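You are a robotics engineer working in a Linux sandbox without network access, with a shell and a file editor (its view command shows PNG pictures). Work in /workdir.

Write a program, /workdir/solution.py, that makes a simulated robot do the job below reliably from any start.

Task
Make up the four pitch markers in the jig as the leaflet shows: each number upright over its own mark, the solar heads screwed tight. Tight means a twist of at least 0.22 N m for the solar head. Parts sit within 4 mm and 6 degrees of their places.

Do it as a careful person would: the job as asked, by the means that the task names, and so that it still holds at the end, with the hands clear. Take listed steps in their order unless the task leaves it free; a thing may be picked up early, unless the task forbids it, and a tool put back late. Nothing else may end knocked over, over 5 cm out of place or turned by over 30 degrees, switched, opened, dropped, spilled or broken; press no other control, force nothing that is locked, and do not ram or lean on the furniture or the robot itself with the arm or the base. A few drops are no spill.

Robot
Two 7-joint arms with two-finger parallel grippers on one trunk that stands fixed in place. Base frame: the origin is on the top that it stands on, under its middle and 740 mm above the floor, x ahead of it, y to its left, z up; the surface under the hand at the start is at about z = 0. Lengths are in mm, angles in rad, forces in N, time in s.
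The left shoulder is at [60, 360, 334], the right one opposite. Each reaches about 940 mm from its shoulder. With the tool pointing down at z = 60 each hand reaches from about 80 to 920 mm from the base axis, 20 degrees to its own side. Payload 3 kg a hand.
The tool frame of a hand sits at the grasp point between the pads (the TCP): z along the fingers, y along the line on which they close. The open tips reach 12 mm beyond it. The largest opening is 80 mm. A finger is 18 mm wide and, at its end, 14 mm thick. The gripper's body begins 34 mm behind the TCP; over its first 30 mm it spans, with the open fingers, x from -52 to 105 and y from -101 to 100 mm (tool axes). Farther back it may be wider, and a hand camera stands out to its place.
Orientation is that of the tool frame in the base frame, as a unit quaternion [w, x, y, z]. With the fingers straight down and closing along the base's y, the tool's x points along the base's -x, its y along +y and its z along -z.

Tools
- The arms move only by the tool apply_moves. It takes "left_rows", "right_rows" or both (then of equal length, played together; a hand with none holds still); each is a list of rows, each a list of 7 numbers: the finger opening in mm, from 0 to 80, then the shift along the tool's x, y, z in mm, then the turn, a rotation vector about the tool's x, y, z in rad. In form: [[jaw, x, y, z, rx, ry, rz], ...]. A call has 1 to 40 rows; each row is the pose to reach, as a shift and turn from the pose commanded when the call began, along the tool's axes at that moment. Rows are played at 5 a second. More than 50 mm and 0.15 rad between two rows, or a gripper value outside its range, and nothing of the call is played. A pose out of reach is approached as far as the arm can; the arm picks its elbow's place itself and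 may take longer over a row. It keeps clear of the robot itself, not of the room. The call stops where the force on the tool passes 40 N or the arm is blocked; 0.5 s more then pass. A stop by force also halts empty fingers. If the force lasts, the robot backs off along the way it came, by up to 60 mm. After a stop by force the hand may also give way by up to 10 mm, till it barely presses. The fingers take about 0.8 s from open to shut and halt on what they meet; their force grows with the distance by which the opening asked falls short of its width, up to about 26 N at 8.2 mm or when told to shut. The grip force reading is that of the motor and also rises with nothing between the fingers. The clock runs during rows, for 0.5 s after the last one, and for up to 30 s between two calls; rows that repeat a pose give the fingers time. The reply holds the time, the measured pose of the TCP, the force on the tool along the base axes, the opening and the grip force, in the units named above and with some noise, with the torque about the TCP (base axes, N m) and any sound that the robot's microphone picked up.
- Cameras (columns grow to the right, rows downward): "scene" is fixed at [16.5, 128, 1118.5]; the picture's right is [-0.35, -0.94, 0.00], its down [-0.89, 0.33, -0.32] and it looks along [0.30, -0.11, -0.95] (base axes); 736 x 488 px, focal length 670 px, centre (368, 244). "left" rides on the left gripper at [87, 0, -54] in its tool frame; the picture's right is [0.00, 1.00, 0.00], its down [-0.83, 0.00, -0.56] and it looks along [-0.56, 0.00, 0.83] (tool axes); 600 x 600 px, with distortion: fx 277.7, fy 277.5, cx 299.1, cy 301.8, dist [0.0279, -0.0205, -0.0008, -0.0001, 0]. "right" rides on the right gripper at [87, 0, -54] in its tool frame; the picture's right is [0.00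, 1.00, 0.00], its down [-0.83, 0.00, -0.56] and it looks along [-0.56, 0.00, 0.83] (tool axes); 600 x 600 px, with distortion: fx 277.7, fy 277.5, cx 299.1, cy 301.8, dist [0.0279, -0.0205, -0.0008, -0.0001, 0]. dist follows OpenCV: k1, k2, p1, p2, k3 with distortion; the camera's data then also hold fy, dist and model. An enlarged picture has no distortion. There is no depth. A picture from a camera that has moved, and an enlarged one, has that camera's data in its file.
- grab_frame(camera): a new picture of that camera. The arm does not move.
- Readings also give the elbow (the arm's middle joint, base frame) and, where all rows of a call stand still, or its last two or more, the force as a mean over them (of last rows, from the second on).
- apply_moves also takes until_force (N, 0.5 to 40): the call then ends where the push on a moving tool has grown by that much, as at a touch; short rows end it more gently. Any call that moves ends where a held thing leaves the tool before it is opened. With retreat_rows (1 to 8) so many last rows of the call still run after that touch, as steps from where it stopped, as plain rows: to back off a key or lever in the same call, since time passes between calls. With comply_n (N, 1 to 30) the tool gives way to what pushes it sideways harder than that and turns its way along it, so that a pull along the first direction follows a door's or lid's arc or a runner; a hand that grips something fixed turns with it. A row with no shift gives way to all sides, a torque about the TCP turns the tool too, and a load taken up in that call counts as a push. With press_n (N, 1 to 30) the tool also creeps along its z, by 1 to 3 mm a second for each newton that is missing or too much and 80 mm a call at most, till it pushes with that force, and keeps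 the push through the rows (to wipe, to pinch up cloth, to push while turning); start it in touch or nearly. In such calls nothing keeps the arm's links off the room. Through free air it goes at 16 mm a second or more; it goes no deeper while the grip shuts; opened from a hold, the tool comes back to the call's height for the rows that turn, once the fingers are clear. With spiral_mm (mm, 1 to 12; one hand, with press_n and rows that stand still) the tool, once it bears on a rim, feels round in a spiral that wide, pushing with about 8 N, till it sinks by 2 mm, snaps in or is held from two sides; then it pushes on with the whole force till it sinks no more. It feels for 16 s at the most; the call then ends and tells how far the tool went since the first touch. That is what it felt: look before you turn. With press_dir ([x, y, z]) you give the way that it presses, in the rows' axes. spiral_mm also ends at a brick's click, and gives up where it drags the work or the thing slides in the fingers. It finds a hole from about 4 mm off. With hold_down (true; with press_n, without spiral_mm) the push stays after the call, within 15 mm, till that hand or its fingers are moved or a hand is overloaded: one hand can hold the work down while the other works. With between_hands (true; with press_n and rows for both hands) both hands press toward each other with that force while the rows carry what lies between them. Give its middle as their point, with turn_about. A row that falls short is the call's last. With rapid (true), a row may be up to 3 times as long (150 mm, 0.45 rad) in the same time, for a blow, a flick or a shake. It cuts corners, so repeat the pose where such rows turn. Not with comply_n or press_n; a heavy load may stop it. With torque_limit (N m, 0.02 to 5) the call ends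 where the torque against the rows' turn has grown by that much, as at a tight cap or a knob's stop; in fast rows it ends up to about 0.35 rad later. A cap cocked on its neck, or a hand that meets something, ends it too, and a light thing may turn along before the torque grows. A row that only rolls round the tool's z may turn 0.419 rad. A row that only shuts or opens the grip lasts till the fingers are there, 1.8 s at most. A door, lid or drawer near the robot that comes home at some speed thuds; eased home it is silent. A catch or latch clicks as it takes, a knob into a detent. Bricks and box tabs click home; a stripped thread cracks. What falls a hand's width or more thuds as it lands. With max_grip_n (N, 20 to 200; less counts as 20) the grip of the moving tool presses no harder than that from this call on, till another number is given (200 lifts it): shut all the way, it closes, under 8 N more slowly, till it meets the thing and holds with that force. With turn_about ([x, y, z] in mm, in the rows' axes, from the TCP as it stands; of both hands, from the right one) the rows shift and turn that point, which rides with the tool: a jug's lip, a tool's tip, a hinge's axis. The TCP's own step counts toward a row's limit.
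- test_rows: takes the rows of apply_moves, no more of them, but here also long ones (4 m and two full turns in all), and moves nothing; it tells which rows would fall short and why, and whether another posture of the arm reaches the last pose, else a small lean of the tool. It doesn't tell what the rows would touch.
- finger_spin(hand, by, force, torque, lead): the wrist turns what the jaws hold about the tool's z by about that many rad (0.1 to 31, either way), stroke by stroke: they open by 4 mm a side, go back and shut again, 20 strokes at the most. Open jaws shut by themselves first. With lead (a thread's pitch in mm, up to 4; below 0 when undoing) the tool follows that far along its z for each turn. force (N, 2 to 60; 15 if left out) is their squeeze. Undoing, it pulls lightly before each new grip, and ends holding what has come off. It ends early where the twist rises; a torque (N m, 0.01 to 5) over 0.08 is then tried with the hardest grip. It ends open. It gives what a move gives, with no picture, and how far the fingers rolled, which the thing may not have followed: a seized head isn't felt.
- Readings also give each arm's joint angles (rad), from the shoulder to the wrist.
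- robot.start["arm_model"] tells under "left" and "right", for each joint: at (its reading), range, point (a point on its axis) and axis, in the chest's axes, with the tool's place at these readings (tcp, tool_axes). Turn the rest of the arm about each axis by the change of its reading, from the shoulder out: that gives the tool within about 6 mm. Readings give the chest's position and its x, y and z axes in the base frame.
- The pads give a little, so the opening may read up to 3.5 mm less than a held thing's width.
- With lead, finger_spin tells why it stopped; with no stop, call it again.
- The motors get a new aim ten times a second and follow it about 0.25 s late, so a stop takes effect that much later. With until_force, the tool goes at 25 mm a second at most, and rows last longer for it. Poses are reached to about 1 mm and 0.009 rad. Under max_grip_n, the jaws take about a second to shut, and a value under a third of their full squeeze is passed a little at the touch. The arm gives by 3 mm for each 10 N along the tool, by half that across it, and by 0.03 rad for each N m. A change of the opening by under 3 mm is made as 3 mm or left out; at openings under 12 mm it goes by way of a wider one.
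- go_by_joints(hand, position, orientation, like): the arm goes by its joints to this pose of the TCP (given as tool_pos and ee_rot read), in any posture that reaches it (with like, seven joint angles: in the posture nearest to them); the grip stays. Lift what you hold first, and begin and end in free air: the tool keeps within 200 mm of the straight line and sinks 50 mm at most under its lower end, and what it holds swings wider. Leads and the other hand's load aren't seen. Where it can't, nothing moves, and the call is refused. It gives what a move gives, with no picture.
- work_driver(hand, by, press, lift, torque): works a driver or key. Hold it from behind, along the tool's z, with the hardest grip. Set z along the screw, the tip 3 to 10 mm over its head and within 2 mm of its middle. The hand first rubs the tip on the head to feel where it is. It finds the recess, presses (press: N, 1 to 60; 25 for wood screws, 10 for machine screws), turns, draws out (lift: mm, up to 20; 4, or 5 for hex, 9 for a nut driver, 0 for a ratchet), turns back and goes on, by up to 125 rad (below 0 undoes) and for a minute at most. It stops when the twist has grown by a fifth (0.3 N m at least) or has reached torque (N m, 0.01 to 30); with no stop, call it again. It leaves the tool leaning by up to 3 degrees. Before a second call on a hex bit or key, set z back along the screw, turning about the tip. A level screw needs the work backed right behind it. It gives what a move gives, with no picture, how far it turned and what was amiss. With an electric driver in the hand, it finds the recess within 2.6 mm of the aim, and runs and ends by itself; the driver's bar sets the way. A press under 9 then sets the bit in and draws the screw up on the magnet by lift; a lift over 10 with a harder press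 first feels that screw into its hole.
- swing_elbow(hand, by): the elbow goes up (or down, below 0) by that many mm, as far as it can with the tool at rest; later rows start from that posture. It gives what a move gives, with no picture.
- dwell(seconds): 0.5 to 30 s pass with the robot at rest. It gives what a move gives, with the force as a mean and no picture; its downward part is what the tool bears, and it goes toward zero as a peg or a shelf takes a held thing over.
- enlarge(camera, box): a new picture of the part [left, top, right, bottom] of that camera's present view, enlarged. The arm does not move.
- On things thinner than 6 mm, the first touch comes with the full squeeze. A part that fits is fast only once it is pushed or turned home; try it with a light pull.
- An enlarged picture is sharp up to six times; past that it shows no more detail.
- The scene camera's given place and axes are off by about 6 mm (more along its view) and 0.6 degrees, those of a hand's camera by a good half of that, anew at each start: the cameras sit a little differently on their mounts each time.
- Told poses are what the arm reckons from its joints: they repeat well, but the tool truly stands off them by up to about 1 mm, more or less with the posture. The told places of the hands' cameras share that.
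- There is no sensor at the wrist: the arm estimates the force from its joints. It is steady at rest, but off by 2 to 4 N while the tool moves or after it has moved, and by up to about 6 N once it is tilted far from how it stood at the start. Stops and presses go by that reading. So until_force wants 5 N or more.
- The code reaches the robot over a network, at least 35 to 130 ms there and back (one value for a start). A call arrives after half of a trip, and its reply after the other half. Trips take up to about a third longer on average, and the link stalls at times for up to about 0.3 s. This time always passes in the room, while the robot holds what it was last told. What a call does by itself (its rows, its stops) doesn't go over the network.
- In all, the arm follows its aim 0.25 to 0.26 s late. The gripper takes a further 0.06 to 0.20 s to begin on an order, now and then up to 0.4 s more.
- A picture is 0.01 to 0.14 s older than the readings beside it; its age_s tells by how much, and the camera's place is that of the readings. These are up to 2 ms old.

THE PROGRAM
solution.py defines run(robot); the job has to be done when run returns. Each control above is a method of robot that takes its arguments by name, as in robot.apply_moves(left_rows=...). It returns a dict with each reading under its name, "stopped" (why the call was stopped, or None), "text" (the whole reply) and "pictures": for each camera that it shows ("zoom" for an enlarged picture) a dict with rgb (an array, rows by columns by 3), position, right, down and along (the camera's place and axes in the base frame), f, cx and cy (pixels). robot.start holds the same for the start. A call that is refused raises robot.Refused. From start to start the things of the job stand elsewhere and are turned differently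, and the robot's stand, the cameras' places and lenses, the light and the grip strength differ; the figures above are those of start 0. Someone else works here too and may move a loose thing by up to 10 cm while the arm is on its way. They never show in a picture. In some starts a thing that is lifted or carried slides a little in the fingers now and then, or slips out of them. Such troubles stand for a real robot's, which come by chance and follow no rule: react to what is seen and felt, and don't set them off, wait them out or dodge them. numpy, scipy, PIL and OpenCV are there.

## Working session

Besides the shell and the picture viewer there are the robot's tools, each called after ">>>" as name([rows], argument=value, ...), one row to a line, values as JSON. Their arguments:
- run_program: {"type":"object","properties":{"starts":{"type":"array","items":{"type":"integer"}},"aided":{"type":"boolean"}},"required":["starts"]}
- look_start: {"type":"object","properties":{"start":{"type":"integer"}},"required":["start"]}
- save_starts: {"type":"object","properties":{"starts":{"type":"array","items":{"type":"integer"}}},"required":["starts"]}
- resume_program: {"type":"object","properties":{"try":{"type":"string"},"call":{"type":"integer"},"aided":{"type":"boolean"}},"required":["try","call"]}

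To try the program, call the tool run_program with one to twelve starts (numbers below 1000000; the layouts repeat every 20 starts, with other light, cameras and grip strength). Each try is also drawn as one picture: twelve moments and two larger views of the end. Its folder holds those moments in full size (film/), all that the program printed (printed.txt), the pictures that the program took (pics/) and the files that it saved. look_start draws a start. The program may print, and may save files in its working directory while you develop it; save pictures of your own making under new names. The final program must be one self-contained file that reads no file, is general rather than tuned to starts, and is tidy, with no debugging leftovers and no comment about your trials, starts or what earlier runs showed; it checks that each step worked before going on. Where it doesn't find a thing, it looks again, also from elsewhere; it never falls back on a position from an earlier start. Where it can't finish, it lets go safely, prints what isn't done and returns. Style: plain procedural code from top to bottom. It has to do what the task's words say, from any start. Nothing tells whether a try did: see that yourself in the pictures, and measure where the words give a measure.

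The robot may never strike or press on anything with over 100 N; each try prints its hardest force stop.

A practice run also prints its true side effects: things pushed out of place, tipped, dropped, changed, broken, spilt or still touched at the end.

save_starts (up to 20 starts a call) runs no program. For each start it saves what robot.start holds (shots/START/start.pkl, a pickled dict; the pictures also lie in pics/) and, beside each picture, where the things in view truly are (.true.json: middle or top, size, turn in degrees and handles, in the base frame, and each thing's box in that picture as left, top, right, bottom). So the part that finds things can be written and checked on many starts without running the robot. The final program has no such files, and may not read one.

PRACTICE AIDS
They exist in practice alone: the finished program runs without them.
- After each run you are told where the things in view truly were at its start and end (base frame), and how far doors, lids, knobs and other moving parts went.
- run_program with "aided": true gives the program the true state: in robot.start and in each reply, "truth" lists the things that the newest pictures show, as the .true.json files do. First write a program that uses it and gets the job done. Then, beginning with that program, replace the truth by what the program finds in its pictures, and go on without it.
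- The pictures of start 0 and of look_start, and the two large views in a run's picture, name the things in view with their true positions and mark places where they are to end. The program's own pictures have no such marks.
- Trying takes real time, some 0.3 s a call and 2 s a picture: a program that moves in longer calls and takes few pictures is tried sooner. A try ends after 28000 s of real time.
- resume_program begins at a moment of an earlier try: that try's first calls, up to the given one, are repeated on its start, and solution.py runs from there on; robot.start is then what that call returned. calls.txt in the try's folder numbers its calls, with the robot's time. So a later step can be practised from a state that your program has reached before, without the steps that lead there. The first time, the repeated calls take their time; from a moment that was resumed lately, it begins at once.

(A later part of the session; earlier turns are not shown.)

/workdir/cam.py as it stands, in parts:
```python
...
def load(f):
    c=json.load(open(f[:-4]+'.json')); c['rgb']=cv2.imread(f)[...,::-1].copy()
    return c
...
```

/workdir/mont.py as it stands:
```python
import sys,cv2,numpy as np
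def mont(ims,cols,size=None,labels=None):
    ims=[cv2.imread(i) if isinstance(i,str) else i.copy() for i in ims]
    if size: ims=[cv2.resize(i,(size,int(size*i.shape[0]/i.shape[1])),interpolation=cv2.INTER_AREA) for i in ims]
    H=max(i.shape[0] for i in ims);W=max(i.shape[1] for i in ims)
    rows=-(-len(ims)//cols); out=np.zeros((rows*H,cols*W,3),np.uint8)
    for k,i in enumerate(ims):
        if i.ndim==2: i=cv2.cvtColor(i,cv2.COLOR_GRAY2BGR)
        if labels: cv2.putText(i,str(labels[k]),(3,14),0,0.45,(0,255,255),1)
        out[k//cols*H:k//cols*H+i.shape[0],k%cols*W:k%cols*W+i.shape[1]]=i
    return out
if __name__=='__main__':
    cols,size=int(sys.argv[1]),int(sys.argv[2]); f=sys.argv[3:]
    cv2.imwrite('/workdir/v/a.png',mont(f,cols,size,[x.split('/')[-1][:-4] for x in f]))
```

View /workdir/m.png

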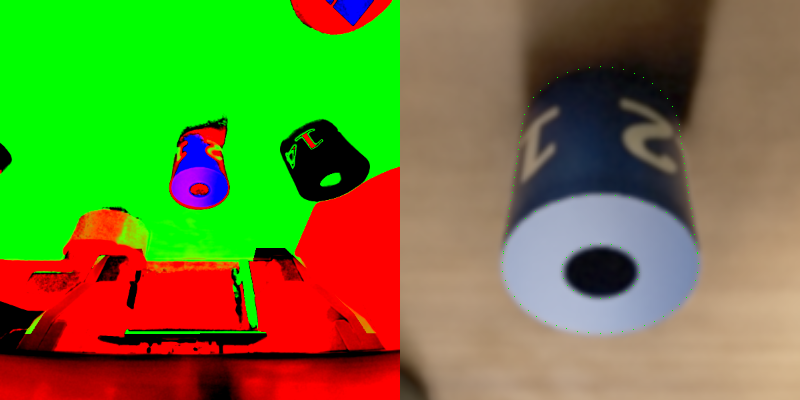

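```bash
cd /workdir && python - <<'E'
import glob,json,cv2,numpy as np
from mont import mont
ims=[]
for d in sorted(glob.glob('runs/04[12]*')):
    P=iter(sorted(glob.glob(d+'/pics/*.png'))[3:]);spun=False;zs=[]
    for l in open(d+'/calls.txt'):
        spun|='finger_spin' in l
        if 'grab_frame' in l:
            f=next(P)
            if spun:
                spun=False;zs.append(round(json.load(open(f[:-3]+'json'))['position'][2]-54))
                im=cv2.resize((255*(cv2.imread(f)[190:440,175:425][::-1,::-1]/255)**.7).astype(np.uint8),(120,120));cv2.putText(im,d[-3:],(2,114),0,.4,(0,255,255));ims.append(im)
    print(d[-3:],zs,end='; ')
cv2.imwrite('m.png',mont(ims,8))
for d in('038_start110','042_start230'):
    C=[l.split() for l in open(f'runs/{d}/calls.txt')];segs=[[]];t=0
    for c in C:
        if c[3]=='apply_moves': segs[-1].append('%.1f'%(float(c[1])-t))
        if c[3]=='finger_spin': segs[-1].append('SPIN%d'%(float(c[1])-t))
        if c[3]=='grab_frame': segs[-1].insert(0,'#'+c[0]);segs.append([])
        t=float(c[1])
    print('\n'+d);[print(' ',*s) for s in segs if len(s)>4 or any('SPIN' in x for x in s)]
E
```

```text
220 [145, 148, 147, 144]; 221 [144, 146, 146, 144]; 222 [146, 146, 140, 147]; 224 [144, 144, 146, 144]; 238 [146, 145, 144, 145]; 239 [144, 144, 146, 149]; 226 [144, 146, 144, 145]; 227 [146, 144, 146, 147]; 228 [144, 146, 145, 147]; 229 [144, 144, 146, 146]; 230 [147, 147, 144, 145]; 234 [146, 147, 145, 146]; 
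038_start110
  #74 2.6 2.9 0.9 1.4 2.3 2.4 1.1 4.1 1.1 1.5 1.6
  #94 2.6 3.7 1.1 1.6 4.2 2.5 4.0 1.2 1.5 1.5
  #112 2.4 2.9 1.2 1.5 3.8 2.2 3.4 1.2 1.5 1.5
  #133 2.5 3.0 0.9 1.3 1.6 2.4 1.2 4.0 1.1 1.5 1.6
  #149 2.3 2.9 1.0 1.6 1.7 3.3 1.2
  #156 1.1 5.3 1.2 1.5 1.2
  #171 3.3 2.9 1.3 1.6 2.6 1.2
  #177 5.6 1.3 1.6 1.1
  #192 2.2 3.0 1.3 1.5 3.3 1.1
  #200 1.1 1.0 5.3 1.1 1.6 1.1
  #216 2.0 3.0 1.6 1.5 2.8 1.2
  #222 5.6 1.1 1.5 1.2
  #242 2.6 2.9 1.3 1.6 2.9 0.9 3.8 1.1 1.6 1.1
  #261 2.5 3.0 1.3 1.5 2.8 0.9 3.9 1.3 1.6 1.3
  #282 2.8 3.0 1.8 1.6 2.6 1.0 1.5 3.3 1.6 1.5 1.3
  #302 2.5 3.0 1.8 1.6 1.4 4.1 1.1 1.6 1.3
  #322 3.2 2.9 1.3 1.6 2.8 0.9 1.3 2.0 1.5 1.6 1.1
  #328 3.0 SPIN63 SPIN24
  #354 2.5 3.7 1.0 1.6 1.5 3.0 1.1 2.4 1.1 1.5 1.2
  #360 2.9 SPIN63 SPIN22
  #386 2.4 3.0 1.3 1.5 2.8 1.2 1.4 1.9 1.3 1.6 1.1
  #393 2.7 SPIN65 SPIN22 1.0
  #419 2.4 2.9 1.7 1.5 2.4 1.1 1.3 2.0 1.1 1.5 1.2
  #425 2.8 SPIN65 SPIN24

042_start230
  #74 2.7 3.0 1.3 1.6 2.5 1.2 1.0 4.0 1.3 1.6 1.5
  #100 3.4 2.9 1.4 1.5 4.3 2.5 2.7 2.1 2.2 2.2 2.1 2.2 1.9 1.2 1.5 1.5
  #122 2.4 3.0 1.3 1.6 3.8 2.1 3.5 1.1 1.5 1.6
  #143 2.5 3.0 1.1 1.7 2.7 1.1 1.1 3.9 1.2 1.5 1.4
  #158 2.3 2.9 1.7 1.5 3.3 1.2
  #165 1.2 5.3 1.1 1.6 1.3
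  #180 2.6 2.9 1.3 1.6 3.3 1.2
  #186 5.5 1.2 1.5 1.2
  #201 2.3 2.9 2.4 1.6 2.5 1.1
  #207 5.6 1.5 1.6 1.3
  #223 2.1 3.0 1.6 1.5 2.8 1.1
  #232 1.1 0.9 1.0 5.3 1.2 1.5 1.4
  #253 2.6 3.0 1.7 1.5 2.9 1.0 1.4 3.3 1.2 1.5 1.6
  #272 2.5 3.0 1.8 1.6 2.7 0.9 3.9 1.2 1.5 1.4
  #293 2.8 3.0 0.9 1.7 1.5 2.7 1.0 3.9 0.9 1.5 1.2
  #313 3.3 3.0 0.9 1.2 1.5 2.5 0.9 3.8 1.2 1.5 1.2
  #333 3.1 3.0 1.0 1.6 1.5 2.9 0.9 2.3 1.7 1.6 1.1
  #339 3.0 SPIN63 SPIN24
  #364 2.6 2.9 2.6 1.5 2.9 1.1 2.4 1.2 1.6 1.3
  #370 2.8 SPIN65 SPIN22
  #400 2.8 3.0 1.8 1.6 2.7 1.1 2.4 1.2 1.5 1.2
  #406 2.8 SPIN63 SPIN22
  #427 2.4 3.0 1.8 1.5 2.5 1.1 1.4 1.9 1.2 1.5 1.2
  #433 2.9 SPIN62 SPIN24
```

View /workdir/m.png

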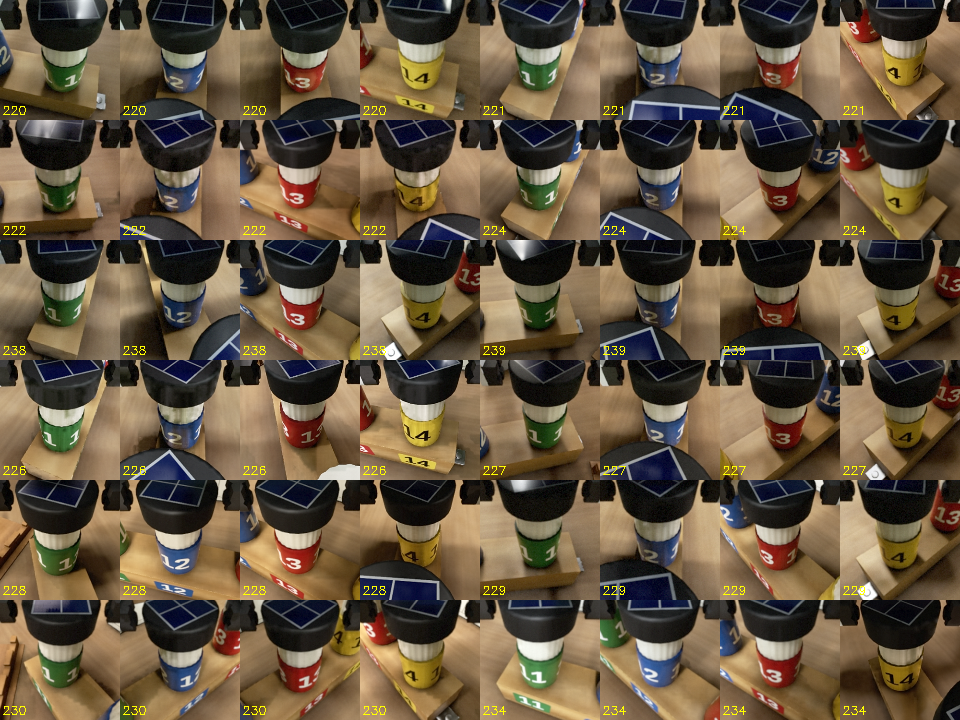

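```bash
cd /workdir; sed -n 83,122p runs/042_start230/calls.txt | awk '{printf "%s:%s:%s ", $1,$2,substr($4,1,5)}'; cat > solution.py <<'E'
def run(robot):
    start = robot.start
    print(start["stopped"], [start[k] for k in ("left_tool_pos", "left_wrist_force", "right_wrist_force")])
E
```

```text
83:166.4:apply 84:167.8:apply 85:169.3:apply 86:173.6:apply 87:176.7:go_by 88:179.2:apply 89:181.9:apply 90:184.0:apply 91:186.2:apply 92:188.4:apply 93:190.5:apply 94:192.7:apply 95:194.6:apply 96:195.8:apply 97:197.3:apply 98:198.8:apply 99:199.9:dwell 100:199.9:grab_ 101:207.5:apply 102:209.3:go_by 103:211.0:go_by 104:213.4:go_by 105:215.7:go_by 106:217.3:apply 107:218.3:dwell 108:218.4:grab_ 109:220.8:apply 110:223.8:apply 111:225.1:apply 112:226.7:apply 113:230.5:apply 114:233.2:go_by 115:235.6:go_by 116:237.7:apply 117:241.2:apply 118:242.3:apply 119:243.8:apply 120:245.4:apply 121:246.4:dwell 122:246.5:grab_ 
```

>>> resume_program(try="042_start230", call=94)

```text
start 230: the program ran to its end; ended at 192 s after 0 calls; force stops 0; side effects: wm stake3 is still touched; picture: runs/043_start230/film.png
truly, at the start (base frame, mm): marker stake middle [309.0, 349.0, 28.0], turned -125.0 degrees; green number sleeve middle [233.0, 115.0, 25.0], turned 130.0 degrees; marker lens middle [144.0, -162.0, 14.0], turned 163.0 degrees; marker stake middle [281.0, 308.0, 28.0], turned -125.0 degrees; blue number sleeve middle [264.0, -42.0, 25.0], turned 10.0 degrees; marker lens middle [313.0, -334.0, 14.0], turned -66.0 degrees; marker stake middle [252.0, 267.0, 28.0], turned -125.0 degrees; red number sleeve middle [496.0, 101.0, 25.0], turned -90.0 degrees; marker lens middle [608.0, -201.0, 14.0], turned 113.0 degrees; marker stake middle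 [224.0, 225.0, 28.0], turned -125.0 degrees; yellow number sleeve middle [479.0, 305.0, 25.0], turned 51.0 degrees; marker lens middle [340.0, -120.0, 14.0], turned 7.0 degrees; solar head middle [385.0, -195.0, 9.0], turned -82.0 degrees; solar head middle [487.0, -32.0, 9.0], turned 103.0 degrees; solar head middle [412.0, -333.0, 9.0], turned 89.0 degrees; solar head middle [522.0, -352.0, 9.0], turned -156.0 degrees
truly, at the end (base frame, mm): marker stake middle [309.0, 349.0, 28.0], turned -125.0 degrees; marker stake middle [374.0, 215.0, 73.0], turned 180.0 degrees; marker stake middle [252.0, 267.0, 28.0], turned -125.0 degrees; red number sleeve middle [496.0, 101.0, 25.0], turned -90.0 degrees; marker lens middle [608.0, -201.0, 14.0], turned 113.0 degrees; marker stake middle [375.0, 125.0, 99.0], turned -94.0 degrees; yellow number sleeve middle [479.0, 305.0, 25.0], turned 51.0 degrees; solar head middle [487.0, -32.0, 9.0], turned 103.0 degrees; stake cradle middle [266.0, 288.0, 14.0], turned -125.0 degrees; marker leaflet middle [657.0, 82.0, 133.0], turned -88.0 degrees
None [[449.8, 469.8, 753.6], [1.1, 0.4, 0.3], [1.9, -1.6, 7.5]]
```

>>> resume_program(try="042_start230", call=92)

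```text
start 230: the program ran to its end; ended at 188 s after 0 calls; force stops 0; side effects: wm stake3 is still touched; picture: runs/044_start230/film.png
truly, at the start (base frame, mm): marker stake middle [309.0, 349.0, 28.0], turned -125.0 degrees; green number sleeve middle [233.0, 115.0, 25.0], turned 130.0 degrees; marker lens middle [144.0, -162.0, 14.0], turned 163.0 degrees; marker stake middle [281.0, 308.0, 28.0], turned -125.0 degrees; blue number sleeve middle [264.0, -42.0, 25.0], turned 10.0 degrees; marker lens middle [313.0, -334.0, 14.0], turned -66.0 degrees; marker stake middle [252.0, 267.0, 28.0], turned -125.0 degrees; red number sleeve middle [496.0, 101.0, 25.0], turned -90.0 degrees; marker lens middle [608.0, -201.0, 14.0], turned 113.0 degrees; marker stake middle [224.0, 225.0, 28.0], turned -125.0 degrees; yellow number sleeve middle [479.0, 305.0, 25.0], turned 51.0 degrees; marker lens middle [340.0, -120.0, 14.0], turned 7.0 degrees; solar head middle [385.0, -195.0, 9.0], turned -82.0 degrees; solar head middle [487.0, -32.0, 9.0], turned 103.0 degrees; solar head middle [412.0, -333.0, 9.0], turned 89.0 degrees; solar head middle [522.0, -352.0, 9.0], turned -156.0 degrees
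truly, at the end (base frame, mm): marker stake middle [309.0, 349.0, 28.0], turned -125.0 degrees; marker lens middle [144.0, -162.0, 14.0], turned 163.0 degrees; marker stake middle [374.0, 215.0, 73.0], turned 180.0 degrees; marker stake middle [252.0, 267.0, 28.0], turned -125.0 degrees; red number sleeve middle [496.0, 101.0, 25.0], turned -90.0 degrees; marker lens middle [608.0, -201.0, 14.0], turned 113.0 degrees; marker stake middle [375.0, 125.0, 106.0], turned -82.0 degrees; yellow number sleeve middle [479.0, 305.0, 25.0], turned 51.0 degrees; solar head middle [487.0, -32.0, 9.0], turned 103.0 degrees; stake cradle middle [266.0, 288.0, 14.0], turned -125.0 degrees; marker leaflet middle [657.0, 82.0, 133.0], turned -88.0 degrees
None [[449.8, 469.8, 753.7], [1.3, 0.4, 0.4], [1.8, -3.2, 9.1]]
```

```bash
cd /workdir && cp v/clean_v4.py solution.py && md5sum solution.py; grep -h -E "passed|40 N|over 40" runs/0[23]*/log.txt | cut -c1-170 | head
```

```text
f666a7ccb8091d646aea37dcc8089bad  solution.py
[171 366s]   apply pick/arrive/glide r [435.2, -349.6, 16.1] F [-0.3, 0.6, 0.5] w 23.0  {'stopped': 'stopped in row 8 (right hand): the force on the tool passed its limit
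[172 369s]   apply pick/set_jaw r [435.2, -349.6, 16.2] F [-0.2, 0.5, 0.3] w 14.6  {'stops so far': '1, the hardest at 40 N'}
[173 370s]   apply pick/arrive/glide r [434.7, -349.4, 65.5] F [-0.7, 1.1, -1.9] w 14.6 held [-0.0, 0.8, 0.6] tilt 98/98 yaw 102 {'stops so far': '1, the hardest at 40 N'
[174 371s]   apply put/carry/travel/go_to/glide r [434.3, -349.7, 200.8] F [-0.8, 0.2, -1.6] w 14.6 held [0.4, 0.7, 0.0] tilt 99/98 yaw 102 {'stops so far': '1, the harde
[175 374s]   go_by put/carry/travel/go_to/turn_joints/turn_joints r [453.9, -78.6, 214.7] F [-1.6, -1.7, 0.7] w 14.6 held [-0.0, 0.7, 0.0] tilt 96/96 yaw 20 {'stops so fa
[176 378s]   go_by put/carry/travel/go_to/turn_joints/turn_joints r [279.8, 181.9, 200.6] F [-0.3, -0.7, -1.4] w 14.6 held [-0.2, 1.4, -0.5] tilt 98/98 yaw -67 {'stops so
[177 381s]   apply put/carry/travel/go_to/arrive/glide r [278.8, 182.9, 135.1] F [-0.5, 0.5, -0.8] w 14.6 held [-0.2, 1.1, 0.3] tilt 99/98 yaw -68 {'stops so far': '1, th
[180 384s]   apply put/carry/settle/arrive/glide r [279.7, 183.2, 136.1] F [-1.4, 1.2, 0.0] w 14.6 held [-0.2, 0.8, 0.5] tilt 99/98 yaw -68 {'stops so far': '1, the harde
[181 385s]   apply put/glide r [280.1, 182.9, 16.3] F [-1.6, 0.6, -0.8] w 14.6 held [0.0, 1.3, 0.2] tilt 98/98 yaw -67 {'stops so far': '1, the hardest at 40 N'}
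[182 392s]   apply put/set_jaw r [280.1, 182.9, 16.2] F [-1.7, 0.7, -0.4] w 22.6  {'stops so far': '1, the hardest at 40 N'}
```

```bash
cd /workdir && cat > solution.py <<'E'
def run(robot):
    start = robot.start
    print(start["stopped"], [start[k] for k in ("right_tool_pos", "right_wrist_force")])
E
```

```text
(no output)
```

>>> resume_program(try="042_start230", call=95)

```text
start 230: the program ran to its end; ended at 194 s after 0 calls; force stops 0; side effects: wm stake3 is still touched; picture: runs/045_start230/film.png
truly, at the start (base frame, mm): marker stake middle [309.0, 349.0, 28.0], turned -125.0 degrees; green number sleeve middle [233.0, 115.0, 25.0], turned 130.0 degrees; marker lens middle [144.0, -162.0, 14.0], turned 163.0 degrees; marker stake middle [281.0, 308.0, 28.0], turned -125.0 degrees; blue number sleeve middle [264.0, -42.0, 25.0], turned 10.0 degrees; marker lens middle [313.0, -334.0, 14.0], turned -66.0 degrees; marker stake middle [252.0, 267.0, 28.0], turned -125.0 degrees; red number sleeve middle [496.0, 101.0, 25.0], turned -90.0 degrees; marker lens middle [608.0, -201.0, 14.0], turned 113.0 degrees; marker stake middle [224.0, 225.0, 28.0], turned -125.0 degrees; yellow number sleeve middle [479.0, 305.0, 25.0], turned 51.0 degrees; marker lens middle [340.0, -120.0, 14.0], turned 7.0 degrees; solar head middle [385.0, -195.0, 9.0], turned -82.0 degrees; solar head middle [487.0, -32.0, 9.0], turned 103.0 degrees; solar head middle [412.0, -333.0, 9.0], turned 89.0 degrees; solar head middle [522.0, -352.0, 9.0], turned -156.0 degrees
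truly, at the end (base frame, mm): marker stake middle [309.0, 349.0, 28.0], turned -125.0 degrees; marker stake middle [374.0, 215.0, 73.0], turned 180.0 degrees; blue number sleeve middle [264.0, -42.0, 25.0], turned 10.0 degrees; marker stake middle [252.0, 267.0, 28.0], turned -125.0 degrees; red number sleeve middle [496.0, 101.0, 25.0], turned -90.0 degrees; marker lens middle [608.0, -201.0, 14.0], turned 113.0 degrees; marker stake middle [375.0, 125.0, 77.0], turned -93.0 degrees; yellow number sleeve middle [479.0, 305.0, 25.0], turned 51.0 degrees; solar head middle [487.0, -32.0, 9.0], turned 103.0 degrees; solar head middle [412.0, -333.0, 9.0], turned 89.0 degrees; solar head middle [522.0, -352.0, 9.0], turned -156.0 degrees; stake cradle middle [266.0, 288.0, 14.0], turned -125.0 degrees; marker leaflet middle [657.0, 82.0, 133.0], turned -88.0 degrees
None [[366.2, 125.9, 100.1], [1.3, 0.6, 9.0]]
```

```bash
cd /workdir && cp v/clean_v4.py solution.py && md5sum solution.py runs/042_start230/solution.py; grep -n -E "open\(|truth|pickle|imwrite|sleep|TODO" solution.py; grep -n -E "^(import|from) " solution.py
```

```text
f666a7ccb8091d646aea37dcc8089bad  solution.py
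f666a7ccb8091d646aea37dcc8089bad  runs/042_start230/solution.py
10:from itertools import islice, permutations, product
11:from types import SimpleNamespace as Record
13:import cv2
14:import numpy as np
15:from scipy.ndimage import gaussian_filter1d
16:from scipy.optimize import least_squares
17:from scipy.spatial.transform import Rotation
```

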